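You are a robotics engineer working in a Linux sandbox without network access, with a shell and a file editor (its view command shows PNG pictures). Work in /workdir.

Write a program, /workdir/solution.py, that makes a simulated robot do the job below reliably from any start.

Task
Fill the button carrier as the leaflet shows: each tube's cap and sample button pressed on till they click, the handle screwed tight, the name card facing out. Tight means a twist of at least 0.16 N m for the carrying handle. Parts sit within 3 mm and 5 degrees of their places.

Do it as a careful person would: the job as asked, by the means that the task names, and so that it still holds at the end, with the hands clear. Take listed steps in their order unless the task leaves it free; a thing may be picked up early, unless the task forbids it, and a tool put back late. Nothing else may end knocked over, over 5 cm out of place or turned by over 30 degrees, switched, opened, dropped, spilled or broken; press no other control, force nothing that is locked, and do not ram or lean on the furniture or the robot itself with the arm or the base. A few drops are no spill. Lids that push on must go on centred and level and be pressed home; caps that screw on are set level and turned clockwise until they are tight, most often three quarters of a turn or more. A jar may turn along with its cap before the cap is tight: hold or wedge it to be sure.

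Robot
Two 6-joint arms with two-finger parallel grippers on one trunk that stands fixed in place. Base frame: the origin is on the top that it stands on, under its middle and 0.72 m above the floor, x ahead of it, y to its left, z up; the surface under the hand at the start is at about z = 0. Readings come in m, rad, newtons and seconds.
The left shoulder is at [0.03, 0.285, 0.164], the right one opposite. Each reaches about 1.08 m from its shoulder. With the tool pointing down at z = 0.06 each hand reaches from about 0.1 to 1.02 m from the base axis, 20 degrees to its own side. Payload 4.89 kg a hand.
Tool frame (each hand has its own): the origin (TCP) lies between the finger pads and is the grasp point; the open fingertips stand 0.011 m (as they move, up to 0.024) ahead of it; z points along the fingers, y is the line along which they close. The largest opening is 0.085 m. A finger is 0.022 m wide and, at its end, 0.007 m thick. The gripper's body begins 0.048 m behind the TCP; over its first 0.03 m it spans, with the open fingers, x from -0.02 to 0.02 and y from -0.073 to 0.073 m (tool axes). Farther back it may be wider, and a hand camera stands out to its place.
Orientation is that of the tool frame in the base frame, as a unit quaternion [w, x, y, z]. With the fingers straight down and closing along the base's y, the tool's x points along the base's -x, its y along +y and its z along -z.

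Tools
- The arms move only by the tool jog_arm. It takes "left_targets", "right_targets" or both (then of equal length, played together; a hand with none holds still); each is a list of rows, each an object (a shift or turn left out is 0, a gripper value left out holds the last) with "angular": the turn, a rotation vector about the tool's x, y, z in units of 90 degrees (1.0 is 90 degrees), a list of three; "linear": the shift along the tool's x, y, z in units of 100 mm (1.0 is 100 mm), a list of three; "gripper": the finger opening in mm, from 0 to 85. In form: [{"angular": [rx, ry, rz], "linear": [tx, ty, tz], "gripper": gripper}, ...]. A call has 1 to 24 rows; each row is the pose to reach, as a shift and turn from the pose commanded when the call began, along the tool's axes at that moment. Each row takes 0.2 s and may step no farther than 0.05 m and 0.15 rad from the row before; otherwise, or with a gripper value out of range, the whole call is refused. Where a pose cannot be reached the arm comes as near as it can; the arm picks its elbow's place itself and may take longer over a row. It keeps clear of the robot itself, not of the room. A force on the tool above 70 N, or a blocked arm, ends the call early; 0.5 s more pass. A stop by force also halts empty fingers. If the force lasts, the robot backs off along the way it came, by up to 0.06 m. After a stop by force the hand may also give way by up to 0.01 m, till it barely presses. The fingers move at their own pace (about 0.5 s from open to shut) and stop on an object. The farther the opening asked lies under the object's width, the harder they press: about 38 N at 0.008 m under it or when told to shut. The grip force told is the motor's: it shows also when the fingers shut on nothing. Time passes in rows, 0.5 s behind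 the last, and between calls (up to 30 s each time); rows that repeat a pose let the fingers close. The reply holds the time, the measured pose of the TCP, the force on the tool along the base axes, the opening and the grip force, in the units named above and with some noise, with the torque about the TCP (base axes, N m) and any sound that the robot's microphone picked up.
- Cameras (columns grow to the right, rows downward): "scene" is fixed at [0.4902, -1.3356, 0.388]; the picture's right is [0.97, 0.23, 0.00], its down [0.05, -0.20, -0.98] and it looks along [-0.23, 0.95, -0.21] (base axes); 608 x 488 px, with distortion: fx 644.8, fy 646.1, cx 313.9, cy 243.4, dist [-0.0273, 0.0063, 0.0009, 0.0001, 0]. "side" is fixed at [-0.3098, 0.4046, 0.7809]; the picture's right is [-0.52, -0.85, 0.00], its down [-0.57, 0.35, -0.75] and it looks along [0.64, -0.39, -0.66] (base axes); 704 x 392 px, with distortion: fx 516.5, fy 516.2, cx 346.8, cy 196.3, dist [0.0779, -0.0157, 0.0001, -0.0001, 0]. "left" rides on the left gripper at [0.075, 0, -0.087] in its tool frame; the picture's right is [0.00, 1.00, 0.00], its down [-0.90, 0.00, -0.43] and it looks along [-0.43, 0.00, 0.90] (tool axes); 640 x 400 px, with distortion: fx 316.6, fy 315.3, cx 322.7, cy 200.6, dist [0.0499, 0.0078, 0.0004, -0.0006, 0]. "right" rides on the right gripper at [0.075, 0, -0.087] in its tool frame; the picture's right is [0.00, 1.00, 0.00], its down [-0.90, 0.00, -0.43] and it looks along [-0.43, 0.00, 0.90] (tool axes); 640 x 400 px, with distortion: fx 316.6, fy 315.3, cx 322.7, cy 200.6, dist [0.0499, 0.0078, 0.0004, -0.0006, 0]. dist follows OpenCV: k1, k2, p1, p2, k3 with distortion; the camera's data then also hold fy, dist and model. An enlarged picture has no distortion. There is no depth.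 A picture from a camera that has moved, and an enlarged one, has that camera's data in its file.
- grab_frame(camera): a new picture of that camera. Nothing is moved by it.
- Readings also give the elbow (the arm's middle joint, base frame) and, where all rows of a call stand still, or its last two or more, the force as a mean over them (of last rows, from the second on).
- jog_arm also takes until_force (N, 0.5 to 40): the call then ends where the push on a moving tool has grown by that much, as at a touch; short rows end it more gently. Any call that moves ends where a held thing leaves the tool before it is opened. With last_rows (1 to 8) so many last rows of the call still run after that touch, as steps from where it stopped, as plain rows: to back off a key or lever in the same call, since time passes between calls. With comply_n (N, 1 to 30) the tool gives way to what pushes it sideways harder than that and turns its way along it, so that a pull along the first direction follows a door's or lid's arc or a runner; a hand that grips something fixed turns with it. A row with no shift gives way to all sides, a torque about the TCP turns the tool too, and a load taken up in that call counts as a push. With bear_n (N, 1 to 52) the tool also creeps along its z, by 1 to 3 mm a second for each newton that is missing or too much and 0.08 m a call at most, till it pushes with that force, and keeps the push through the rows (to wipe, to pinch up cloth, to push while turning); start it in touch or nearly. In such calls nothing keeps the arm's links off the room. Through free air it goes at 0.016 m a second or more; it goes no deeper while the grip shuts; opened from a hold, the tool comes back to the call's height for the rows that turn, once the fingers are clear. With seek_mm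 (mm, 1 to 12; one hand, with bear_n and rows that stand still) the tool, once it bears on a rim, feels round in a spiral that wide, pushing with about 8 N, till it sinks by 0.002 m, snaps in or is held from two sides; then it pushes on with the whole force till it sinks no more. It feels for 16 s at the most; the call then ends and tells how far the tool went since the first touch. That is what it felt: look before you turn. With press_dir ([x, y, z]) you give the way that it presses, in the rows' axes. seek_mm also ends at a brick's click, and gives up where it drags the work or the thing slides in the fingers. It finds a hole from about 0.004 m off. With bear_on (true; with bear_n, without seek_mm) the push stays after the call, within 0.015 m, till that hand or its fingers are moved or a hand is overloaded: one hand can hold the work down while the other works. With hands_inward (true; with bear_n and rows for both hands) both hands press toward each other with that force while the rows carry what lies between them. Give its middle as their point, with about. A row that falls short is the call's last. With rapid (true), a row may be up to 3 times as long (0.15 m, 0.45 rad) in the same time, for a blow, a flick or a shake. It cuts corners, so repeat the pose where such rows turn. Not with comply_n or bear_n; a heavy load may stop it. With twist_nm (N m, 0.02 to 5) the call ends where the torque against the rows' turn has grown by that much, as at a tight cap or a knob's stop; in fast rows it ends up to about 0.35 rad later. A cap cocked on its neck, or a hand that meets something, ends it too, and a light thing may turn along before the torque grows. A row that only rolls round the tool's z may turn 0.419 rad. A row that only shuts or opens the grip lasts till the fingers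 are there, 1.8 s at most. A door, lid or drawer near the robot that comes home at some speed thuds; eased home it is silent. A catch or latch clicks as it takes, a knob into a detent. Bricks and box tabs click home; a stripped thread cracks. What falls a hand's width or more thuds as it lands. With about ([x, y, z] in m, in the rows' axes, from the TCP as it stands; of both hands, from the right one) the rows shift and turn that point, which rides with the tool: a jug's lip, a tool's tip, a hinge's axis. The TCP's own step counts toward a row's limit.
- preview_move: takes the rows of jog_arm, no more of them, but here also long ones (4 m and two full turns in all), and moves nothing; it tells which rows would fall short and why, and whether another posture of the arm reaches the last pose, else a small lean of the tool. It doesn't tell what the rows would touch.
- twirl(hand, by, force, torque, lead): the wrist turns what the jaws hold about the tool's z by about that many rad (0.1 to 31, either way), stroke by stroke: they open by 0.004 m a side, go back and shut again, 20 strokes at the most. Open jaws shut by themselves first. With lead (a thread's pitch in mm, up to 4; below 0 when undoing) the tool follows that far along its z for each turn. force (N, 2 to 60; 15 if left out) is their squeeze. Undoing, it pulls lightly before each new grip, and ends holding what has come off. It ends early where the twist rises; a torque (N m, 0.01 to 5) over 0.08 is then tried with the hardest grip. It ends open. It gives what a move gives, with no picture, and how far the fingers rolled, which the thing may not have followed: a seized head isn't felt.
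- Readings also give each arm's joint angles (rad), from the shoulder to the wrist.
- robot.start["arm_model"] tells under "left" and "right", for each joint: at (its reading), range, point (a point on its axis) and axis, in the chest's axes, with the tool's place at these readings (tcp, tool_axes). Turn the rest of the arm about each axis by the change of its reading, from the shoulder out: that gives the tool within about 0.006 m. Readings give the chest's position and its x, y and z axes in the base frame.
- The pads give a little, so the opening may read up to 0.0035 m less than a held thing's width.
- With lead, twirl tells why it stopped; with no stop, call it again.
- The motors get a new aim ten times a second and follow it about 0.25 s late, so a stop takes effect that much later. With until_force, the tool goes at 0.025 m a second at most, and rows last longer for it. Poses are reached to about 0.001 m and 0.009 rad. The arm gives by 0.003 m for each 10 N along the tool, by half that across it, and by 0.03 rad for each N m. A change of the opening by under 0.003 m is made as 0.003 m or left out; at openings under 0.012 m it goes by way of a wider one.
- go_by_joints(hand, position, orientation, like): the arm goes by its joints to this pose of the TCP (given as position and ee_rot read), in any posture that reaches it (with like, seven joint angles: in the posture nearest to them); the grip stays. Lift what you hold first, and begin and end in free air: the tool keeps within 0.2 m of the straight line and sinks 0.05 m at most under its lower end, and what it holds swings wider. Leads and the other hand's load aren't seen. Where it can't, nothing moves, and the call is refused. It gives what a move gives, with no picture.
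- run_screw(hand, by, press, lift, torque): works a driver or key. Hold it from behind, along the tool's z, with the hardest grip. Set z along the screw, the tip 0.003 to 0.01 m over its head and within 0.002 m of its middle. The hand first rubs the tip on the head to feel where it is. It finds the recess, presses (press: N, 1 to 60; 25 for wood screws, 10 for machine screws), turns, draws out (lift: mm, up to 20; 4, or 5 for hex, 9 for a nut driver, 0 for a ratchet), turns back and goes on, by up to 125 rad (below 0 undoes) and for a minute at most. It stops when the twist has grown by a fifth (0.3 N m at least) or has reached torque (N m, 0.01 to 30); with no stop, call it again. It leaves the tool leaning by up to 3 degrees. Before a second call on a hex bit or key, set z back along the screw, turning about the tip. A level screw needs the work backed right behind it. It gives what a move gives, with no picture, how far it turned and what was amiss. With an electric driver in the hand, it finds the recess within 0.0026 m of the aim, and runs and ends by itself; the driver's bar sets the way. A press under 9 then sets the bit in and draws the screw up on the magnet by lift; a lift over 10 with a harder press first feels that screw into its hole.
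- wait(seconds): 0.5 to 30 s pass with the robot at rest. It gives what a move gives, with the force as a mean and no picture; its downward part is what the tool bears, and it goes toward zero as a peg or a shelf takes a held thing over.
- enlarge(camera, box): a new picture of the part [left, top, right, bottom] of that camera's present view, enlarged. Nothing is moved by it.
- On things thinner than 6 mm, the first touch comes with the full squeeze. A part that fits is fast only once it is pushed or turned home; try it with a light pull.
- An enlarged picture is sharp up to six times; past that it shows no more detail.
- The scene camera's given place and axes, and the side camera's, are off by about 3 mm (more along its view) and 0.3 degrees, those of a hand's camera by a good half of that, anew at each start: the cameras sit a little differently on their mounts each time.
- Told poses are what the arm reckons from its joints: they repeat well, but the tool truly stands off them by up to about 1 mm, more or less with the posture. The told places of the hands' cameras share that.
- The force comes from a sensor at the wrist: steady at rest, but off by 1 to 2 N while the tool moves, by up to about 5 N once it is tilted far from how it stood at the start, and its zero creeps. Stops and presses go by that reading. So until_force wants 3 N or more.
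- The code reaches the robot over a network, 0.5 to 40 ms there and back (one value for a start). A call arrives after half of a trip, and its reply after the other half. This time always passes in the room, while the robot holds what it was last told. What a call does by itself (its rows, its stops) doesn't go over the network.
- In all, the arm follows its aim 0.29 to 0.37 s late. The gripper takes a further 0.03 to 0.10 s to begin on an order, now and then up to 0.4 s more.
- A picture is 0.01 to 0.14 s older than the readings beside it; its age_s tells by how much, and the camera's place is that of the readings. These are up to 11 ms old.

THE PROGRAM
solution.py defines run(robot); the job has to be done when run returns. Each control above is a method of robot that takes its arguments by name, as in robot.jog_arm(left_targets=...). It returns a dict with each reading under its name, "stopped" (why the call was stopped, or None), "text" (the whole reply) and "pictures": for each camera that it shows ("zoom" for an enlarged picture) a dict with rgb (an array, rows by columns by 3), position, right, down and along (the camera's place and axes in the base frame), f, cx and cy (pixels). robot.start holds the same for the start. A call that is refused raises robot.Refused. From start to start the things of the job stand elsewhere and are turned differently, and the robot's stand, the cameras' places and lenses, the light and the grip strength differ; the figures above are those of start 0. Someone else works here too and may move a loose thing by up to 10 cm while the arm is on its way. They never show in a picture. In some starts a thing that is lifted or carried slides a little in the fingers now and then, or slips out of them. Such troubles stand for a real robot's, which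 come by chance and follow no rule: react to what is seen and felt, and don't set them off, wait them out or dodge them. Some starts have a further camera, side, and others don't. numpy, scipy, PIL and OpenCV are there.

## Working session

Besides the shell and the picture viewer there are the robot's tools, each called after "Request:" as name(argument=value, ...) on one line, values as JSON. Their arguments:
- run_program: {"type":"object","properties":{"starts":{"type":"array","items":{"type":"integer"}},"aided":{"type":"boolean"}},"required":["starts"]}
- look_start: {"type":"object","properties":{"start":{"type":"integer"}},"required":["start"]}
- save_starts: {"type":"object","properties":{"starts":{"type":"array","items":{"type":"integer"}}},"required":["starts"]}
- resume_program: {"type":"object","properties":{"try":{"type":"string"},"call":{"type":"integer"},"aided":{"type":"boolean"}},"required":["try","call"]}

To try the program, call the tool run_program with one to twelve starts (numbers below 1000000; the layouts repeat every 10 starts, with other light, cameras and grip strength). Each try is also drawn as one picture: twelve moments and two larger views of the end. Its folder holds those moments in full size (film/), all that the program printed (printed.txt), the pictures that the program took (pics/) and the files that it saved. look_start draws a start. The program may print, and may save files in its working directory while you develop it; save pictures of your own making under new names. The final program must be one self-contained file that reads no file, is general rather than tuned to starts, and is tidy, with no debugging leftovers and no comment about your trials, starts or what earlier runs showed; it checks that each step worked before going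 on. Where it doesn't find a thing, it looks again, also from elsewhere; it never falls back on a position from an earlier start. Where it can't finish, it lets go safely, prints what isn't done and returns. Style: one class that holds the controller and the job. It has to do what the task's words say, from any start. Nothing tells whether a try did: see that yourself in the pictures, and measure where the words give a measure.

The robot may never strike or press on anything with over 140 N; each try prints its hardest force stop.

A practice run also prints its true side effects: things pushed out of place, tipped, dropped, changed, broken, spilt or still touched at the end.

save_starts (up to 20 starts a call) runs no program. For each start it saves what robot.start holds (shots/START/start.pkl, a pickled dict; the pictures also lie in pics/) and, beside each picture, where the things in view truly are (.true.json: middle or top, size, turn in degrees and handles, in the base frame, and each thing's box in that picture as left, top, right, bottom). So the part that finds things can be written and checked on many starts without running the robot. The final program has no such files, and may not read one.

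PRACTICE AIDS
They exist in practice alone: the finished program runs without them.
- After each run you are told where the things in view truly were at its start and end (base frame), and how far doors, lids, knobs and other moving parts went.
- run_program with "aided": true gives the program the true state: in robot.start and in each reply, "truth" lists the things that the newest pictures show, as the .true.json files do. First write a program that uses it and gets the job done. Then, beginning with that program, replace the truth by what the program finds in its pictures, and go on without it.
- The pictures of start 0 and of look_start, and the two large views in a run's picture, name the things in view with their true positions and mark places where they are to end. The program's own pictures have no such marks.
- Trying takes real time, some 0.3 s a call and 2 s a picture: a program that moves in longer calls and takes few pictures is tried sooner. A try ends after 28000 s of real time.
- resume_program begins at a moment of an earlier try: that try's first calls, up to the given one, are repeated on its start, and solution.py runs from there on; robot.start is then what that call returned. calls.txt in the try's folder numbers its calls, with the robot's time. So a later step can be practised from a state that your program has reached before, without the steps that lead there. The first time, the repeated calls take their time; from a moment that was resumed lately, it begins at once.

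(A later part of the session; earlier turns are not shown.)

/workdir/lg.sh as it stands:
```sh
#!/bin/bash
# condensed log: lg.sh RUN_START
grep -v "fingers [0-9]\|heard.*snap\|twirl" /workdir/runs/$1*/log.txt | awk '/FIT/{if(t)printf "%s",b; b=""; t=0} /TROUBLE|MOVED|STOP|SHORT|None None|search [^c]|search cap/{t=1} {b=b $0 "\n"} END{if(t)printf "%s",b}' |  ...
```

```bash
cd /workdir; sed -n 341,660p src/60_job.py; cat devlog.py
```

```text
        """Takes a part and brings it near where the plan, which is given back, wants it."""
        plan = self.approach(part)
        hand, hold, part_axes = plan.hand, HOLD[part.kind], part.axes @ plan.spin
        tcp, axes = tool_for(plan.grasp, part.top, part_axes)
        self.go(hand, plan.postures[-1])
        if self.slide(hand, tcp + 0.9 * LIFT * plan.up, axes):
            self.slide(hand, tcp, axes, step=0.008, until_force=6)
        if norm(self.pose(hand)[0] - tcp) > 0.003:
            self.slide(hand, tcp + LIFT * plan.up)
            self.barred[hand].append(plan.postures[1])
            raise RuntimeError(f"something is in the way of the fingers at the {part.name}")
        self.set_fingers(hand, max(hold.width - SQUEEZE, 0))
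        tcp, axes = self.pose(hand)
        self.take_hold(hand, part, part.top - axes[:, 1] * ((part.top - tcp) @ axes[:, 1]), part_axes)
        del self.things[part.name]
        self.check_grip(hand)
        way = self.low_way(hand, plan.postures[0], plan.up)
        if way is None:
            self.slide(hand, tcp + LIFT * plan.up, step=0.012)
        else:
            self.follow(hand, way + way[-1:])
        self.check_grip(hand)
        return plan

    def take_hold(self, hand, part, top, part_axes):
        """Notes that the hand holds a part, which is in this pose now."""
        tcp, axes = self.pose(hand)
        balls = part_balls(part.kind)
        balls[:, :3] = (top + balls[:, :3] @ part_axes.T - tcp) @ axes
        self.held[hand] = SimpleNamespace(part=part, tcp=(tcp - top) @ part_axes, axes=part_axes.T @ axes, balls=balls)

    def held_pose(self, hand):
        tcp, axes = self.pose(hand)
        part_axes = axes @ self.held[hand].axes.T
        return tcp - part_axes @ self.held[hand].tcp, part_axes

    def check_grip(self, hand):
        """Makes sure that the part is in the fingers; if it isn't, the hand lets go and clears the place."""
        part = self.held[hand].part
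        if not -min(0.004, HOLD[part.kind].width / 2) < self.width(hand) - HOLD[part.kind].width < 0.002:
            self.release(hand)
            part.fallen = True
            raise RuntimeError(f"the {part.name} is not in the fingers")

    def check_hold(self, hand):
        """Sees whether the upright part has slid in the fingers."""
        part, (top, axes) = self.held[hand].part, self.held_pose(hand)
        if part.kind != "card":
            slide = find_slide(self.snap_at(hand, top, 0.03), part.kind, top, axes[:, 2], self.pose(hand)[1][:, 1])
            self.take_hold(hand, part, top + slide, axes)
        self.check_grip(hand)

    def bring(self, hand, targets):
        """Brings the held part over the best of these targets, and gives that pose."""
        part = self.held[hand].part
        for _ in range(3):
            poses, q, cost = targets(hand, self.held[hand], part)
            best = np.nan_to_num(cost + 3 * np.abs(q[-1] - self.joints(hand)) @ LEVER, nan=np.inf, posinf=np.inf).argmin()
            if cost[best] == np.inf or not self.make_way(hand, q[-1:, best]):
                break
            arrived = np.abs(q[-1, best] - self.joints(hand)) @ LEVER < 0.01 or self.go(hand, q[-1, best])
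            self.check_grip(hand)
            if arrived:
                return poses[best]
        raise RuntimeError(f"there is no room to set the {part.name} down")

    def carry(self, hand):
        """Brings the held part over its place, and gives the pose in which it is to be set there."""
        part, searched = self.held[hand].part, False
        for _ in range(4):
            top, axes = self.bring(hand, self.place_options)
            planned, yaw = self.seat(part), self.carrier[2]
            seat = self.sight_seat(hand, part)
            if seat is None and not searched:
                self.search_carrier()
                searched = True
            elif seat is None or norm(seat - planned) < 0.008:
                self.check_hold(hand)
                return top + (0 if seat is None else seat - planned), turn(Z, self.carrier[2] - yaw) @ axes
        raise RuntimeError(f"the {part.name} doesn't get to its place")

    def sight_seat(self, hand, part):
        """Measures from close by where the top of a part has to go; None if that place doesn't show."""
        seat = self.seat(part)
        if part.kind in ("cap", "button"):
            below = {"cap": "tube", "button": "cap"}[part.kind]
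            top = at(seat, HOLD[below].seated)
            top = fit_round(self.snap_at(hand, top, 0.035), below, top)
            return None if top is None else at(top, seat[2])
        tcp, axes = self.pose(hand)
        blinds = [solid(tcp + axes @ ball[:3], rounding=ball[3]) for ball in gripper_balls(self.width(hand))]
        blinds += part_solids(part.kind, *self.held_pose(hand)) + [s for p in self.parts.values() for s in self.things.get(p.name, [])]
        place = fit_carrier(self.snap(hand), self.carrier, blinds)
        if place is None:
            return None
        if part.kind == "card" and norm((place - self.carrier) * [1, 1, 0.1]) < 0.004:
            # Little of the carrier shows from here, so the earlier measure keeps half its weight.
            place = (place + self.carrier) / 2
        self.note_carrier(place)
        return self.seat(part)

    # -- setting down

    def lower(self, hand, top, axes, start, force, beyond=0.006):
        """Lowers the held part from start over a pose till it touches; gives how far its top is still over that pose."""
        tcp, tool = tool_for(self.held[hand], top, axes)
        self.slide(hand, tcp + start * Z, tool, step=0.012, until_force=force)
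        if not self.state["stopped"]:
            self.slide(hand, tcp - beyond * Z, tool, step=0.004, until_force=force)
        self.check_grip(hand)
        return self.held_pose(hand)[0][2] - top[2]

    def set_in(self, hand):
        """Lowers the held part into its place, a little to the side where it stops short; False if it doesn't go in."""
        top, axes = self.carry(hand)
        start, force, inside, count = ENTRY[self.held[hand].part.kind]
        for aside in TRIES[:count]:
            over = self.lower(hand, top + turn(Z, self.carrier[2]) @ aside, axes, start, force)
            if -0.004 < over < inside:
                return True
            start = max(over, inside) + 0.004
            self.slide(hand, self.pose(hand)[0] + (start - over) * Z)
        self.slide(hand, self.pose(hand)[0] + 0.02 * Z, step=0.012)
        return False

    def tuck_card(self, hand):
        """Dips the card's corner under the fingers into the holder, draws it to the holder's end, and levels the card there."""
        def pose(point, lean):
            return point - lean @ axes @ corner, lean @ axes

        top, axes = self.carry(hand)
        corner = CARD_HALF * [0, np.sign(self.held[hand].tcp[1]), -2]
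        along, out = unit(axes @ corner * [1, 1, 0]), unit(turn(Z, self.carrier[2]) @ HOLDER)
        # Leaning outward keeps the gripper's knuckles off the caps.
        lean, dipped = turn(np.cross(Z, 5 * along + 4 * out), np.radians(1)), top + axes @ corner - 0.008 * along + 0.006 * Z
        for aside in (0, 0.002, -0.002, 0.004, -0.004):
            if self.lower(hand, *pose(dipped + aside * out, lean), 0.012, 8, 0) < 0.003:
                self.slide(hand, self.pose(hand)[0] + 0.015 * along, step=0.0015, until_force=4)
                held_top, held_axes = self.held_pose(hand)
                level = pose(at(held_top + held_axes @ corner, dipped[2] - 0.006), np.eye(3))
                self.slide(hand, *tool_for(self.held[hand], level[0] + 0.006 * Z, axes), step=0.003)
                if self.lower(hand, *level, 0.006, 4) < 0.0065:
                    return True
            self.slide(hand, at(self.pose(hand)[0], top[2] + self.held[hand].tcp[2] + 0.022), step=0.012)
        return False

    def set_aside(self, hand):
        """Puts the held part down gently where there is room."""
        self.held[hand].part.fallen = True
        self.lower(hand, *self.bring(hand, self.rest_options), 0.015, 3)
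        self.release(hand)

    def release(self, hand):
        part, pose = self.held[hand].part, self.held_pose(hand)
        self.set_fingers(hand, HOLD[part.kind].loose)
        self.held[hand] = None
        self.note(part, *pose)
        self.slide(hand, self.pose(hand)[0] + LIFT * Z, step=0.015)

    def see_seated(self, hand, part, over=0.0):
        """Checks that a round part stands in its place, and gives the middle of its top."""
        top = self.seat(part) + over * Z
        view = self.snap_at(hand, top, 0.04)
        seen = fit_round(view, part.kind, top)
        if seen is None:
            part.placed, part.fallen = False, True
            raise RuntimeError(f"the {part.name} is not in its place")
        return seen

    def upright_over(self, point, rise, width, ignore):
        """Brings a hand over a point with its fingers straight down, and gives the hand and its axes."""
        grasp = SimpleNamespace(tcp=np.zeros(3), axes=DOWN)
        for hand in self.nearest_hands(point):
            q, cost = self.options(hand, grasp, [(point, axes) for axes in YAWS], (0 * Z, rise * Z), width, ignore)
            best = np.nan_to_num(cost + np.abs(q[-1] - self.joints(hand)) @ LEVER, nan=np.inf, posinf=np.inf).argmin()
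            if cost[best] < np.inf and self.make_way(hand, q[-1:, best]) and self.go(hand, q[-1, best]):
                if abs(self.width(hand) - width) > 0.003:
                    self.set_fingers(hand, width)
                return hand, YAWS[best] @ DOWN
        raise RuntimeError("no hand has room over the carrier")

    def press_home(self, part):
        """Presses a cap or a button with the shut fingertips, harder and harder till it clicks."""
        tip, stack = tip_of(0.0), [p.name for p in self.parts.values() if p.colour == part.colour]
        hand, axes = self.upright_over(self.seat(part) + tip * Z, 0.04, HOLD[part.kind].loose, stack)
        tcp = at(self.see_seated(hand, part, 0.001), HOLD[part.kind].seated + tip)
        self.set_fingers(hand, 0.0)
        self.slide(hand, tcp + 0.012 * Z, axes, until_force=5)
        self.slide(hand, tcp - 0.004 * Z, axes, step=0.003, until_force=5)
        level = self.state["stopped"] and self.pose(hand)[0][2] < tcp[2] + 0.003
        for force in (15, 28, 40, 52):
            if level and not self.clicked:
                self.jog(hand, [self.pose(hand)] * 4, bear_n=force)
        self.slide(hand, tcp + 0.035 * Z, axes)
        if not self.clicked:
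            part.placed, part.fallen = bool(level), not level
            raise RuntimeError(f"the {part.name} doesn't click")

    def screw_tight(self, part):
        """Runs the handle down its stud, then turns on till the twist is there."""
        grasp = grasps("handle")[0]
        hand, axes = self.upright_over(self.seat(part) + grasp.tcp, 0.055, HOLD["handle"].open, [part.name])
        top = self.see_seated(hand, part, 0.005)
        self.slide(hand, top + grasp.tcp + 0.03 * Z, axes)
        if not self.slide(hand, top + grasp.tcp, axes, step=0.008, until_force=6):
            raise RuntimeError("something is in the way of the fingers at the handle")
        for _ in range(5):
            if self.call("twirl", hand=hand, by=12, force=15, torque=0.07, lead=1.25)["stopped"]:
                break
        twist = 0
        for _ in range(3):
            self.call("twirl", hand=hand, by=0.7, force=30, torque=1.5 * TIGHT, lead=1.25)
            twist = self.try_twist(hand)
            if twist > 1.1 * TIGHT:
                break
        self.slide(hand, self.pose(hand)[0] + 0.06 * Z, step=0.015)
        if twist < TIGHT:
            raise RuntimeError(f"the handle takes a twist of only {twist:.2f} N m")

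    def try_twist(self, hand):
        """Turns the knob on in small steps, and gives the twist that it then bears."""
        idle, twists = self.state[hand + "_torque"][2], []
        self.set_fingers(hand, 0.0)
        while len(twists) < 12 and (len(twists) < 2 or min(twists[-2:]) < 1.3 * TIGHT):
            self.call("jog_arm", **{hand + "_targets": [{"angular": [0, 0, 0.01]}] * 2})
            twists.append(self.state[hand + "_torque"][2] - idle)
        self.set_fingers(hand, HOLD["handle"].loose)
        return np.mean(twists[-2:])

    # -- the job

    def is_seated(self, part):
        """Whether a part was last seen in its place."""
        miss = part.top - self.seat(part)
        if part.kind == "card":
            outward = part.face * part.axes[:, 0] @ turn(Z, self.carrier[2]) @ unit(HOLDER)
            return norm(miss) < 0.005 and min(outward, part.axes[2, 2]) > np.cos(np.radians(3.5))
        return norm(miss[:2]) < 0.004 and abs(miss[2]) < ENTRY[part.kind][2] and part.axes[2, 2] > 0.99

    def put(self, part):
        """Brings a part into its place and lets go of it there; one that lies badly is righted first."""
        for _ in range(6):
            plan = self.pick(part)
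            hand, self.clicked = plan.hand, False
            if not plan.direct:
                self.set_aside(hand)
                self.search(part)
                continue
            if not (self.tuck_card if part.kind == "card" else self.set_in)(hand):
                raise RuntimeError(f"the {part.name} doesn't go in")
            self.release(hand)
            part.placed = True
            if part.kind == "tube":
                self.see_seated(hand, part)
            elif part.kind == "card":
                part.placed, part.fallen = False, True
                self.search(part)
                part.placed = self.is_seated(part)
                if not part.placed:
                    raise RuntimeError("the card doesn't stand right in its holder")
            return
        raise RuntimeError(f"the {part.name} can't be righted")

    def let_go(self):
        """Frees the hands of what they hold."""
        for hand in HANDS:
            with contextlib.suppress(RuntimeError):
                if self.held[hand]:
                    self.set_aside(hand)

    def fit(self, part):
        """Does one part's step, again if it goes wrong."""
        self.clicked, self.barred = False, {hand: [] for hand in HANDS}
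        for attempt in range(5):
            if (attempt or part.kind == "card") and not part.placed:
                self.search(part)
                part.placed = self.is_seated(part)
            try:
                if not part.placed:
                    self.put(part)
                if part.kind == "handle":
                    self.screw_tight(part)
                elif part.kind in ("cap", "button"):
                    self.press_home(part)
                self.note_carrier(self.carrier)
                part.done = True
                return
            except (RuntimeError, self.robot.Refused) as trouble:
                print("Trying again:", trouble)
                self.let_go()
        raise RuntimeError(f"the {part.name} can't be fitted")

    def steps(self):
        return [self.parts[kind, colour] for kind in HOLD for colour in (self.layout if kind in COLOURED else [None])]

    def do(self):
        try:
            self.survey()
            for part in self.steps():
                below = [p for p in self.steps()[:self.steps().index(part)] if p.colour == part.colour and p.colour]
                if not part.done and all(p.done for p in below) and not any(self.held.values()):
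                    try:
                        self.fit(part)
                    except RuntimeError as trouble:
                        print("Left out:", trouble)
        except (RuntimeError, self.robot.Refused) as trouble:
            print("Stopped:", trouble)
        left = [part.name for part in self.parts.values() if not part.done]
        if left:
            print("Not done:", ", ".join(left))
        for hand in HANDS:
            if self.pose(hand)[0][2] < 0.25:
                self.go(hand, PARKED[1])


def run(robot):
    CarrierJob(robot).do()


# ======== development only
import pickle, os, glob, time, functools
def fmt(x):
    if isinstance(x,np.ndarray): return '('+' '.join(f'{v*1e3:.1f}' if x.size==3 and np.abs(x).max()<0.8 else f'{v:.2f}' for v in x.ravel())+')' if x.size<9 else 'R'
    if isinstance(x,(float,np.floating)): return f'{x:.4g}'
    if isinstance(x,(tuple,list)): return '['+' '.join(fmt(v) for v in x)+']'
    if isinstance(x,SimpleNamespace): return getattr(x,'name','ns')
    return str(x)
TN={'tube':'%s button tube','cap':'%s cap','button':'%s sample button'}
class Dev(CarrierJob):
    ncalls=0; npics=0; LOG=None
    def __init__(s,robot):
        P=robot.start.setdefault('pictures',{})
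        for h in HANDS:
            if h not in P: P[h]=robot.grab_frame(camera=h)['pictures'][h]
        super().__init__(robot); s.tr={t['name']:t for t in robot.start.get('truth',[])}; s.saved=[]
        Dev.LOG=open('log.txt','w')
    def log(s,*a,loud=False):
        line=f"[{s.state['time']:.0f}|{s.ncalls}] "+' '.join(fmt(x) for x in a); print(line,file=Dev.LOG,flush=True)
        if loud and (a[0].strip() in('END','TROUBLE','twist','SHORT','STOP')): print(line[:110])
    def call(s,control,**k):
        r=super().call(control,**k); s.ncalls+=1
        if r.get('pictures') and control in('grab_frame','enlarge'): 
            s.fresh={t['name']:t for t in r.get('truth',[])}
            cur=getattr(s,'now','') or ''; cur={'card':'name card'}.get(cur,cur.replace(' tube',' button tube').replace('button','sample button') if cur.endswith('button') else cur.replace(' tube',' button tube'))
            for n,t in s.fresh.items():
                o=s.tr.get(n)
                if o and n!=cur and not getattr(s,'was',None)==n and (norm(np.subtract(o['centre'],t['centre']))>0.003 or abs(o.get('tilt',0)-t.get('tilt',0))>4):
                    s.log('    MOVED',n,np.array(o['centre']),np.array(t['centre']),t.get('tilt'),loud=t['centre'][2]>0.001)
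                s.tr[n]=t
            if cur not in s.fresh: s.tr.pop(cur,None)
        st=r.get('stopped')
        if r.get('heard'): s.log('    heard',r['heard'],loud='snap' not in str(r['heard']))
        if st and 'as much as was asked' not in st and 'twist at' not in st: s.log('    STOP',control,st[:150],loud=True)
        if control=='twirl': s.log('    twirl',k['by'],r.get('fingers rolled'),st,s.pose(k['hand'])[0])
        return r
    def jog(s,hand,poses,opening=None,**o):
        r=super().jog(hand,poses,opening,**o); d=s.pose(hand)[0]-poses[-1][0]
        if 'out of reach' in s.state['text']:
            s.log('    SHORT',hand,d,s.joints(hand),s.joints(OTHER[hand]),loud=True); s.log([l for l in s.state['text'].split('\n') if 'reach' in l])
        return r
    def set_fingers(s,h,o):
        r=super().set_fingers(h,o); s.log('    fingers',o*1e3,r*1e3,s.state[h+'_finger_force']); return r
    def snap(s,hand,box=None):
        v=super().snap(hand,box); s.last_view=v
        s.saved.append(dict(n=s.ncalls,hand=hand,box=box,eye=v.eye,axes=v.axes,lens=v.lens,dist=v.dist,gains=s.gains[hand],pose=s.pose(hand),width=s.width(hand),
            things=dict(s.things),held=s.held[hand] and (s.held[hand].part.name,*s.held_pose(hand)),carrier=s.carrier,truth=s.fresh,why=__import__('sys')._getframe(2 if box else 1).f_code.co_name,now=getattr(s,'now',None),
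            jpg=cv2.imencode('.png',np.uint8(np.clip(v.rgb,0,1)*255))[1] if False else None))
        return v
    def truth(s,p):
        t=s.fresh.get('name card' if p.kind=='card' else TN.get(p.kind,'%s')%p.colour)
        return t
    def off(s,p,top,axes):
        t=s.truth(p)
        if not t: return 'no truth'
        h={'tube':0.0475,'cap':0.0093,'button':0.0063,'card':0.025}[p.kind]
        return ['truth-exp',np.array(t['centre'])-(top-h*axes[:,2]),'tilt',t.get('tilt'),'yaw',t.get('yaw')]
    def plan(s,p):
        t=time.time(); r=super().plan(p); s.log('  plan',r.hand,r.direct,'cost',r.cost,'tilt',round(float(np.degrees(np.arcsin(np.clip(r.grasp.axes[2,0],-1,1))))),r.grasp.tcp,round(time.time()-t,1),loud=p.fallen); return r
    def spot(s,h,p):
        r=super().spot(h,p); s.log('  spot',r and r[0]-p.top,(fit_card.last[1:] if p.kind=='card' else refit_fallen.last if p.fallen else getattr(fit_round,'last',[0])[1:]),r and s.off(p,*r),loud=r is None or p.fallen); return r
    def check_hold(s,h):
        p=s.held[h].part; a=s.held_pose(h)
        super().check_hold(h); b=s.held_pose(h); d=(b[0]-a[0])@s.pose(h)[1]; o=s.off(p,*a)
        s.log('  hold',s.width(h),s.state[h+'_finger_force'],'moved',d,getattr(find_slide,'last',0),o,loud=norm(d)>0.002 or (o!='no truth' and norm(o[1])>0.003))
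    def sight_seat(s,h,p):
        a=s.seat(p); r=super().sight_seat(h,p); s.log('  seat',r,None if r is None else r-a,fit_round.last[1:] if p.kind in('cap','button') else fit_carrier.last,loud=r is None); return r
    def lower(s,h,top,axes,start,force,*a):
        r=super().lower(h,top,axes,start,force,*a); s.log('  lower',r*1e3,(s.held_pose(h)[0]-top),s.force(h),bool(s.state['stopped']),loud=r>ENTRY[s.held[h].part.kind][2]); return r
    def see_seated(s,h,p,over=0.0):
        r=super().see_seated(h,p,over); s.log('  seated',r-s.seat(p),fit_round.last[1:],s.off(p,r,np.eye(3))); return r
    def view_card(s,p,top,axes,sides):
        r=super().view_card(p,top,axes,sides); s.log('  card',r,*((p.top-top,p.face,printed_side.last,fit_card.last[1],'tip',np.degrees(fit_card.last[0][3]),s.off(p,p.top,p.axes)) if r else ()),loud=True); return r
    def try_twist(s,h):
        r=super().try_twist(h); s.log('  twist',r,loud=True); return r
    def search(s,p):
        s.log('  search',p,p.top,p.fallen,loud=True); super().search(p); s.log('  found',p.top,'tilt',round(float(np.degrees(np.arccos(np.clip(p.axes[2,2],-1,1))))),s.off(p,p.top,p.axes),loud=True)
    def let_go(s):
        s.log('  TROUBLE',__import__('sys').exc_info()[1]); super().let_go()
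    def search_carrier(s,first=()):
        super().search_carrier(first); s.log('  carrier',s.carrier)
    def survey(s):
        if s.layout: return
        tr=dict(s.tr); super().survey(); s.log('survey',s.layout,s.wall,s.correction['left'][:3],s.correction['right'][:3])
        for p in s.parts.values():
            t=s.tr.get('name card' if p.kind=='card' else TN.get(p.kind,'%s')%p.colour); e=None if not t or p.top is None else norm((p.top-t['centre'])[:2])
            s.log('  ',p,p.top,e and e*1e3,loud=p.top is None or bool(e and e>0.006))
    def fit(s,p):
        s.now=p.name; s.log('FIT',p)
        pickle.dump({k:v for k,v in vars(s).items() if k not in('robot','state','saved','last_view','cameras')},open(f'ck_{p.name.replace(" ","_")}_{s.ncalls}.pkl','wb'))
        super().fit(p)
        if p.name==STOP_AFTER: raise RuntimeError('enough')
    def __setattr__(s,k,v):
        if k=='located': s.log('  located',v[0],v[2:],loud=True)
        object.__setattr__(s,k,v)
def run(robot):
    import threading
    guard=threading.Timer(LIMIT,lambda:os._exit(3)); guard.daemon=True; guard.start()
    try: run_(robot)
    finally: guard.cancel()
def run_(robot):
    j=Dev(robot)
    if RESUME:
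        vars(j).update(pickle.load(open(glob.glob(f'/workdir/runs/{RESUME[0]}*/**/ck_{RESUME[1]}_*.pkl',recursive=True)[0],'rb')))
    try: j.do(); j.log('END',[p.name for p in j.parts.values() if not p.done],loud=True); extra(j)
    finally: pickle.dump(j.saved,open('views.pkl','wb'))
def extra(j):
    p=j.parts['card',None]; j.call('enlarge',camera='scene',box=[200,150,440,340]); j.log('card',j.truth(p),j.carrier and j.seat(p) if False else '')
RESUME=None
STOP_AFTER=None

LIMIT=2400
```

```bash
cd /workdir; ls runs | tail -12; for n in 60 61 62 63 64 65 66 67 68 69; do echo "== $n"; grep -A12 "FIT handle" runs/042_start$n*/log.txt | grep -v fingers | cut -c1-170; done
```

```text
040_start54
041_start31
042_start60
042_start61
042_start62
042_start63
042_start64
042_start65
042_start66
042_start67
042_start68
042_start69
== 60
[880|429] FIT handle
[880|429]   plan right True cost 0.4746 tilt 0 (0.0 0.0 -0.6) 0.3
[911|435]   spot (2.3 0.1 -0.0) [0.7209 4.394] no truth
[926|442]   seat (209.1 -25.3 170.0) (-0.5 -2.2 0.0) [0.7311 2.708]
[926|443]   hold 0.0316 25.5 moved (-0.3 0.9 -0.5) 2.577 no truth
[930|445]   lower 14.31 (-0.1 -0.1 14.3) (-0.30 -0.20 1.10) True
[934|448]   lower 14.4 (-0.4 0.6 14.4) (-200.0 100.0 600.0) True
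[937|451]   lower 14.1 (0.2 0.1 14.1) (0.00 0.00 1.00) True
[941|454]   lower 14.1 (0.4 0.5 14.1) (-0.30 0.00 0.90) True
[944|457]   lower 14.31 (0.2 -0.4 14.3) (-0.40 -0.30 0.80) True
[948|460]   lower 14.1 (0.2 0.6 14.1) (0.10 0.20 0.80) True
== 61
[1086|524] FIT handle
[1086|524]   plan right True cost 0.4842 tilt 0 (0.0 0.0 -0.6) 0.2
[1113|530]   spot (0.7 -2.6 -0.0) [0.7597 3.184] no truth
[1128|537]   seat (210.0 -24.9 170.0) (1.2 -0.4 0.0) [0.5593 2.152]
[1128|538]   hold 0.0316 20.8 moved (-1.0 -0.0 0.5) 1.716 no truth
[1133|540]   lower 4.603 (0.6 0.7 4.6) (2.10 0.70 -1.90) True
[1137|544]   seated (0.6 0.3 5.0) [0.7752 3.056] no truth
[1186|547]     twirl 12 12.01 None (210.0 -25.4 172.5)
[1239|548]     twirl 12 12.01 None (210.3 -26.0 170.0)
[1262|549]     twirl 12 0.559 the twist at the wrist rose to the torque asked for (209.9 -25.2 170.3)
== 62
[1105|483] FIT handle
[1105|483]   plan right True cost 0.8111 tilt 0 (0.0 0.0 -0.6) 0.5
[1139|489]   spot (2.1 1.8 -0.0) [0.6822 3.912] no truth
[1157|496]   seat (210.4 -26.0 170.0) (2.5 -1.5 0.0) [0.748 2.541]
[1157|497]   hold 0.0315 25.1 moved (-0.3 0.0 -0.5) 2.232 no truth
[1162|499]   lower 5.4 (0.4 1.4 5.4) (-0.70 3.00 -0.10) True
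[1166|503]   seated (0.5 1.4 5.0) [0.7519 3.493] no truth
[1214|506]     twirl 12 12.01 None (209.9 -25.2 172.9)
[1269|507]     twirl 12 12.01 None (209.6 -25.3 170.7)
[1291|508]     twirl 12 0.541 the twist at the wrist rose to the torque asked for (209.7 -25.2 171.7)
== 63
[863|411] FIT handle
[863|411]   plan right True cost 0.4958 tilt 0 (0.0 0.0 -0.6) 0.5
[876|416]   spot (1.5 -2.1 0.0) [0.814 3.463] no truth
[892|423]   seat (209.5 -25.5 170.0) (-0.3 -1.7 0.0) [0.8519 3.049]
[892|424]   hold 0.0316 18 moved (0.0 0.0 0.0) 2.4 no truth
[896|426]   lower 5.101 (1.4 0.1 5.1) (4.20 -2.50 -1.70) True
[901|430]   seated (1.5 0.2 5.0) [0.7209 3.633] no truth
[957|433]     twirl 12 12.01 None (209.5 -25.1 171.8)
[1010|434]     twirl 12 12.01 None (209.8 -24.9 169.8)
[1025|435]     twirl 12 0.681 the twist at the wrist rose to the torque asked for (209.6 -25.7 169.7)
== 64
[780|387] FIT handle
[780|387]   plan left True cost 0.7015 tilt 12 (2.2 0.0 -0.8) 0.6
[784|390]   spot (4.4 -3.0 0.0) [0.9302 3.837] no truth
[804|397]   seat (161.3 73.6 170.0) (0.6 -0.7 0.0) [0.75 2.423]
[804|398]   hold 0.0315 31.3 moved (-0.2 0.6 -0.1) 2.33 no truth
[808|400]   lower 4.998 (0.3 0.2 5.0) (1.20 -0.60 1.30) True
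[813|404]   seated (0.3 -0.4 5.0) [0.876 3.878] no truth
[872|407]     twirl 12 12.01 None (160.3 74.7 173.1)
[920|408]     twirl 12 12.01 None (160.4 74.7 171.6)
[943|409]     twirl 12 0.541 the twist at the wrist rose to the torque asked for (160.4 74.7 171.7)
== 65
[843|408] FIT handle
[843|408]   plan right True cost 0.6142 tilt 0 (0.0 0.0 -0.6) 0.3
[871|412]   spot (0.9 1.1 -0.0) [0.8217 3.181] no truth
[892|420]   seat (210.9 -23.7 170.0) (1.3 -0.9 0.0) [0.8211 2.706]
[892|421]   hold 0.032 27.1 moved (0.0 0.6 -0.5) 2.213 no truth
[896|423]   lower 5.698 (0.4 0.5 5.7) (0.30 0.60 1.80) True
[901|427]   seated (0.5 0.3 5.0) [0.7442 3.801] no truth
[950|430]     twirl 12 12.01 None (209.9 -25.1 172.1)
[1004|431]     twirl 12 12.01 None (209.9 -25.4 169.5)
[1027|432]     twirl 12 0.541 the twist at the wrist rose to the torque asked for (209.8 -25.5 170.0)
[1040|433]     twirl 0.7 0.122 the twist at the wrist rose to the torque asked for (209.6 -25.5 170.3)
== 66
[855|409] FIT handle
[855|409]   plan right True cost 0.3429 tilt 0 (0.0 0.0 -0.6) 0.2
[867|414]   spot (2.6 -1.2 -0.0) [0.7829 4.336] no truth
[884|422]   seat (210.0 -25.8 170.0) (-0.7 0.2 0.0) [0.6519 2.725]
[884|423]   hold 0.0316 27.3 moved (-0.7 0.0 -0.5) 2.365 no truth
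[889|425]   lower 5.805 (1.3 0.2 5.8) (0.90 -1.20 1.70) True
[893|429]   seated (1.4 0.2 5.0) [0.7442 3.702] no truth
[954|432]     twirl 12 12.01 None (210.3 -25.6 173.1)
[1012|433]     twirl 12 12.01 None (209.4 -26.0 172.4)
[1026|434]     twirl 12 0.663 the twist at the wrist rose to the torque asked for (209.6 -25.6 172.3)
== 67
[849|405] FIT handle
[849|405]   plan right True cost 0.5374 tilt 0 (0.0 0.0 -0.6) 0.3
[876|411]   spot (1.2 -2.7 0.0) [0.7752 3.596] no truth
[889|416]     STOP jog_arm stopped in row 15 (right hand): the held thing left the tool; the commanded pose is now the measured one
[892|418]   search handle (209.5 96.4 194.3) True
[912|426]   located (209.1 160.9 141.4) [0.4318 3]
[942|436]   located (209.4 169.4 128.6) [0.4732 3]
[942|436]   found (209.4 169.4 128.6) tilt 86 no truth
[942|436]   plan right True cost 1.743 tilt 36 (6.1 0.0 -2.6) 0.5
== 68
== 69
[895|416] FIT handle
[895|416]   plan right True cost 0.5003 tilt 0 (0.0 0.0 -0.6) 0.2
[922|422]   spot (1.9 -0.1 -0.0) [0.7132 4.35] no truth
[942|429]   seat (209.8 -24.9 170.0) (-0.3 0.5 0.0) [0.8182 2.744]
[942|430]   hold 0.0316 27 moved (-0.2 0.3 0.0) 2.433 no truth
[947|432]   lower 5.201 (1.1 1.3 5.2) (1.60 3.30 -2.30) True
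[952|436]   seated (0.8 1.1 5.0) [0.6899 3.829] no truth
[999|439]     twirl 12 12.01 None (209.8 -25.3 171.7)
[1055|440]     twirl 12 12.01 None (209.5 -25.5 170.0)
[1077|441]     twirl 12 0.559 the twist at the wrist rose to the torque asked for (209.4 -25.5 170.2)
```

```bash
cd /workdir; ./lg.sh 042_start62 | head -70; echo; ./lg.sh 042_start68 | head -90
```

```text
[12|7] carrier (209.9 -29.7 3.5)
[20|11] search yellow tube None False
[22|13] found (424.6 225.2 100.0) tilt 0 [(-0.6 1.8 0.5) tilt 0]
[22|13] survey [pink yellow teal blue purple orange] 0.592 (-0.3 0.6 0.5) (2.6 1.0 -0.1)
[22|13] pink tube (331.2 256.8 100.0) 0.3017
[22|13] purple tube (298.4 317.0 100.0) 2.767
[22|13] blue tube (362.7 349.0 100.0) 0.2856
[22|13] teal tube (362.2 195.6 100.0) 1.253
[22|13] yellow tube (424.6 225.2 100.0) 1.925
[22|13] orange tube (393.4 287.8 100.0) 0.4023
[22|13] pink cap (219.5 -302.4 19.0) 3.746
[22|13] purple cap (136.6 -305.8 19.0) 3.691
[22|13] blue cap (239.5 -241.2 19.0) 2.683
[22|13] teal cap (92.7 -205.8 19.0) 4.939
[22|13] yellow cap (67.8 -314.7 19.0) 6.1
[22|13] orange cap (74.6 -114.8 19.0) None
[22|13] pink button (329.1 -228.8 24.0) 1.988
[22|13] purple button (322.3 -128.9 24.0) None
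[22|13] blue button (339.3 -378.6 24.0) 2.745
[22|13] teal button (325.8 -178.3 24.0) 1.268
[22|13] yellow button (335.7 -328.3 24.0) 2.652
[22|13] orange button (332.6 -278.4 24.0) None
[22|13] handle (27.8 127.3 148.0) None
[22|13] card (43.5 235.5 58.0) 6.519
[53|29] FIT yellow tube
[53|29] plan left True cost 0.2878 tilt 0 (0.0 0.0 -8.3) 0.5
[56|31] spot (-1.4 1.5 -0.0) [0.819 3.427] [(0.8 0.3 0.5) tilt 0]
[74|38] seat (251.0 -24.4 103.0) (-0.6 1.3 0.0) [0.6225 2.856]
[74|39] hold 0.0269 17.9 moved (-0.3 0.9 -3.5) 1.995 [(-3.0 14.4 -9.7) tilt 1]
[77|40] lower 34.81 (0.9 -0.0 34.8) (-200.0 -500.0 -300.0) True
[84|45] TROUBLE the yellow tube is not in the fingers
[84|45] search yellow tube (250.6 -26.5 136.0) True
[108|55] located (244.3 -9.8 127.5) [0.8232 3]
[139|65] located (244.3 -9.4 128.3) [0.8504 3]
[139|65] found (244.3 -9.4 128.3) tilt 0 [(0.7 -0.6 -2.8) tilt 0]
[139|65] plan left True cost 0.1124 tilt 0 (0.0 0.0 -8.3) 0.2
[146|67] spot (0.3 0.5 0.0) [0.7331 0.3058] [(0.4 -1.1 -2.8) tilt 0]
[157|73] seat (250.6 -25.4 103.0) (-0.4 -1.0 0.0) [0.4068 2.39]
[157|74] hold 0.0287 24.9 moved (-0.5 -0.3 3.0) 2.335 [(0.3 -0.2 -3.4) tilt 0]
[163|76] lower 0.1161 (0.6 0.5 0.1) (0.0 100.0 700.0) True
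[166|79] seated (0.2 -0.1 0.0) [0.8667 3.452] [(1.2 0.5 0.5) tilt 0]
[572|272] FIT orange cap
[572|272] plan left True cost 0.2172 tilt 0 (0.0 0.0 6.9) 0.6
[577|275] spot (-0.2 3.8 0.0) [0.8529 4.302] no truth
[588|280] STOP jog_arm stopped in row 12 (left hand): the held thing left the tool; the commanded pose is now the measured one
[591|282] TROUBLE the orange cap is not in the fingers
[591|282] search orange cap (85.1 -108.7 167.1) True
[617|292] located (87.6 -38.3 55.8) [0.1433 3]
[654|305] located (105.7 -11.3 22.4) [0.4959 3]
[684|314] located (105.7 -9.6 21.1) [0.495 3]
[684|314] found (105.7 -9.6 18.5) tilt 90 no truth
[684|314] TROUBLE no hand has room for the orange cap
[684|314] search orange cap (105.7 -9.6 18.5) True
[720|323] located (105.8 -10.0 21.5) [0.4705 3]
[744|331] located (105.8 -10.2 21.0) [0.503 3]
[744|331] found (105.8 -10.2 18.5) tilt 90 no truth
[744|331] TROUBLE no hand has room for the orange cap
[744|331] search orange cap (105.8 -10.2 18.5) True
[780|340] located (105.9 -10.0 21.1) [0.4773 3]
[804|348] located (105.8 -10.2 21.3) [0.522 3]
[804|348] found (105.8 -10.2 18.5) tilt 90 no truth
[804|348] TROUBLE no hand has room for the orange cap
[804|348] search orange cap (105.8 -10.2 18.5) True
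[840|357] located (106.0 -10.1 21.3) [0.4663 3]
[864|365] located (105.6 -10.8 20.9) [0.4933 3]
[864|365] found (105.6 -10.8 18.5) tilt 90 no truth
[864|365] TROUBLE no hand has room for the orange cap

[219|98] FIT orange tube
[219|98] plan left True cost 0.6711 tilt 0 (0.0 0.0 -8.3) 0.4
[223|100] spot (1.5 1.7 -0.0) [0.8667 3.254] [(0.0 0.4 0.5) tilt 0]
[248|109] seat (116.1 6.2 103.0) (-1.2 -0.3 0.0) [0.4096 2.676]
[248|110] hold 0.0284 23.1 moved (0.4 0.7 16.0) 1.867 [(23.1 -5.9 -1.3) tilt 46]
[253|112] lower -4.6 (-0.6 -0.0 -4.6) (-1.50 -0.10 5.20) False
[258|115] lower -5.002 (-0.0 -0.2 -5.0) (0.10 0.70 2.70) False
[296|138] TROUBLE the orange tube doesn't go in
[307|142] lower -5.802 (0.3 -0.1 -5.8) (0.90 0.20 -0.20) False
[310|144] search orange tube (430.3 269.9 89.2) True
[334|154] located (392.3 249.9 14.5) [0.7827 3]
[365|164] located (392.6 250.1 15.1) [0.7429 3]
[365|164] found (392.6 250.1 14.5) tilt 90 [(-0.1 0.1 0.5) tilt 90]
[365|164] plan left False cost 1.366 tilt -45 (-14.5 0.0 -7.0) 5.6
[379|166] spot (-0.7 0.3 0.0) [0.5896 0.2972] [(0.6 -0.1 0.5) tilt 90]
[406|175] lower 1.138 (0.1 0.2 1.1) (0.00 5.10 3.50) True
[409|177] search orange tube (430.1 270.2 96.1) True
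[434|187] located (428.6 269.4 96.4) [0.8322 3]
[465|197] located (428.9 269.0 96.0) [0.8193 3]
[465|197] found (428.9 269.0 95.0) tilt 0 [(0.1 2.0 0.5) tilt 0]
[465|197] plan left True cost 0.3299 tilt 0 (0.0 0.0 -8.3) 0.3
[472|199] spot (0.0 0.5 0.0) [0.6346 0.2559] [(0.1 1.5 0.5) tilt 0]
[495|207] seat (115.5 6.6 103.0) (-0.7 0.4 0.0) [0.5985 3.593]
[495|208] hold 0.0284 22.5 moved (0.0 0.0 0.0) 1.385 [(15.9 -3.7 6.7) tilt 50]
[501|210] lower -3.907 (-0.3 -0.2 -3.9) (-1.00 1.20 4.70) False
[504|213] TROUBLE the orange tube is not in its place
[504|213] search orange tube (115.2 6.3 99.1) True
[534|224] located (83.5 14.0 45.9) [0.792 3]
[563|233] located (83.3 14.1 46.5) [0.7794 3]
[563|233] found (83.3 14.1 46.5) tilt 90 [(1.4 -0.1 -2.5) tilt 90]
[563|233] plan left False cost 3.4 tilt -90 (-13.7 -0.0 -48.0) 9.6
[581|235] spot (2.5 -1.5 0.0) [0.5113 0.2428] [(-1.1 1.4 -2.5) tilt 90]
[603|244] lower 2.102 (0.4 -0.3 2.1) (600.0 400.0 -300.0) True
[606|246] search orange tube (270.9 29.7 16.6) True
[638|257] located (267.5 28.8 15.8) [0.7496 3]
[669|267] located (267.8 28.8 15.4) [0.7274 3]
[669|267] found (267.8 28.8 14.5) tilt 90 [(1.7 0.4 -0.5) tilt 90]
[669|267] plan left False cost 2.724 tilt -90 (-13.7 -0.0 -16.0) 13.4
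[689|270] spot (1.5 0.0 0.0) [0.507 0.2101] [(0.2 0.4 -0.5) tilt 90]
[701|277] lower 3.201 (0.6 -0.6 3.2) (0.00 0.40 -1.30) True
[704|279] search orange tube (271.1 29.4 17.7) True
[736|290] located (269.3 28.8 15.7) [0.7372 3]
[767|300] located (269.9 27.8 14.6) [0.6919 3]
[767|300] found (269.9 27.8 14.5) tilt 90 [(1.7 0.7 -0.5) tilt 90]
[767|300] plan left False cost 2.724 tilt -90 (-13.7 -0.0 -16.0) 13.1
[785|302] spot (1.3 0.3 0.0) [0.495 0.2156] [(0.4 0.4 -0.5) tilt 90]
[798|309] lower 5.03e-06 (-0.1 -0.3 0.0) (300.0 -200.0 100.0) True
[801|311] search orange tube (270.4 29.7 14.5) True
[832|322] located (269.6 28.8 15.3) [0.7382 3]
[864|332] located (269.0 29.5 15.3) [0.6804 3]
[864|332] found (269.0 29.5 14.5) tilt 90 [(1.5 1.1 -0.5) tilt 90]
[864|332] plan left False cost 2.723 tilt -90 (-13.7 0.0 -16.0) 10.5
[882|334] spot (1.8 0.3 0.0) [0.5102 0.2074] [(-0.2 0.9 -0.5) tilt 90]
[896|342] lower 0.1997 (0.9 -0.3 0.2) (300.0 200.0 700.0) True
[899|344] search orange tube (271.4 29.7 14.7) True
[931|355] located (269.0 29.0 15.1) [0.7347 3]
[962|365] located (270.2 29.2 15.3) [0.6856 3]
[962|365] found (270.2 29.2 14.5) tilt 90 [(0.3 0.5 -0.5) tilt 90]
[962|365] plan left False cost 2.723 tilt -90 (-13.7 0.0 -16.0) 15.4
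[981|367] spot (0.8 0.0 0.0) [0.5198 0.2169] [(-0.5 0.5 -0.5) tilt 90]
[994|374] lower -0.1291 (0.1 -0.1 -0.1) (700.0 400.0 -100.0) True
[997|376] search orange tube (270.6 29.9 14.4) True
[1028|387] located (269.7 29.3 14.8) [0.7267 3]
[1060|397] located (268.9 28.5 15.0) [0.6913 3]
[1060|397] found (268.9 28.5 14.5) tilt 90 [(1.6 0.2 -0.5) tilt 90]
[1060|397] plan left False cost 2.724 tilt -90 (-13.7 -0.0 -16.0) 10.6
[1079|399] spot (2.0 0.0 0.0) [0.4902 0.2082] [(-0.4 0.2 -0.5) tilt 90]
[1093|407] lower -0.06793 (-0.1 -0.8 -0.1) (100.0 100.0 600.0) True
[1096|409] search orange tube (270.5 29.2 14.4) True
[1127|420] located (268.1 28.5 15.4) [0.7373 3]
[1159|430] located (268.6 28.0 14.5) [0.6847 3]
[1159|430] found (268.6 28.0 14.5) tilt 90 [(1.9 0.7 -0.5) tilt 90]
[1159|430] TROUBLE the orange tube can't be righted
[1159|430] search orange tube (268.6 28.0 14.5) True
[1190|440] located (269.2 28.7 15.0) [0.7537 3]
[1222|450] located (268.2 28.0 14.7) [0.6879 3]
[1222|450] found (268.2 28.0 14.5) tilt 90 [(2.3 0.7 -0.5) tilt 90]
[1222|450] plan left False cost 2.725 tilt -90 (-13.7 -0.0 -16.0) 11.6
[1240|452] spot (2.0 0.3 0.0) [0.5094 0.2074] [(0.3 0.5 -0.5) tilt 90]
[1252|459] lower 0.002068 (0.3 -0.2 0.0) (0.90 0.30 0.20) True
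[1256|461] search orange tube (270.8 29.8 14.5) True
[1287|472] located (269.3 29.1 15.4) [0.7257 3]
[1319|482] located (269.0 28.7 14.3) [0.6944 3]
[1319|482] found (269.0 28.7 14.5) tilt 90 [(1.5 0.2 -0.5) tilt 90]
[1319|482] plan left False cost 2.723 tilt -90 (-13.7 0.0 -16.0) 10
[1337|484] spot (1.8 0.5 0.0) [0.497 0.2061] [(-0.2 -0.3 -0.5) tilt 90]
[1350|492] lower -0.09824 (0.2 0.2 -0.1) (200.0 400.0 700.0) True
[1354|494] search orange tube (270.7 30.2 14.4) True
[1385|505] located (269.2 29.6 15.2) [0.7243 3]
[1416|515] located (268.8 29.8 14.9) [0.6973 3]
```

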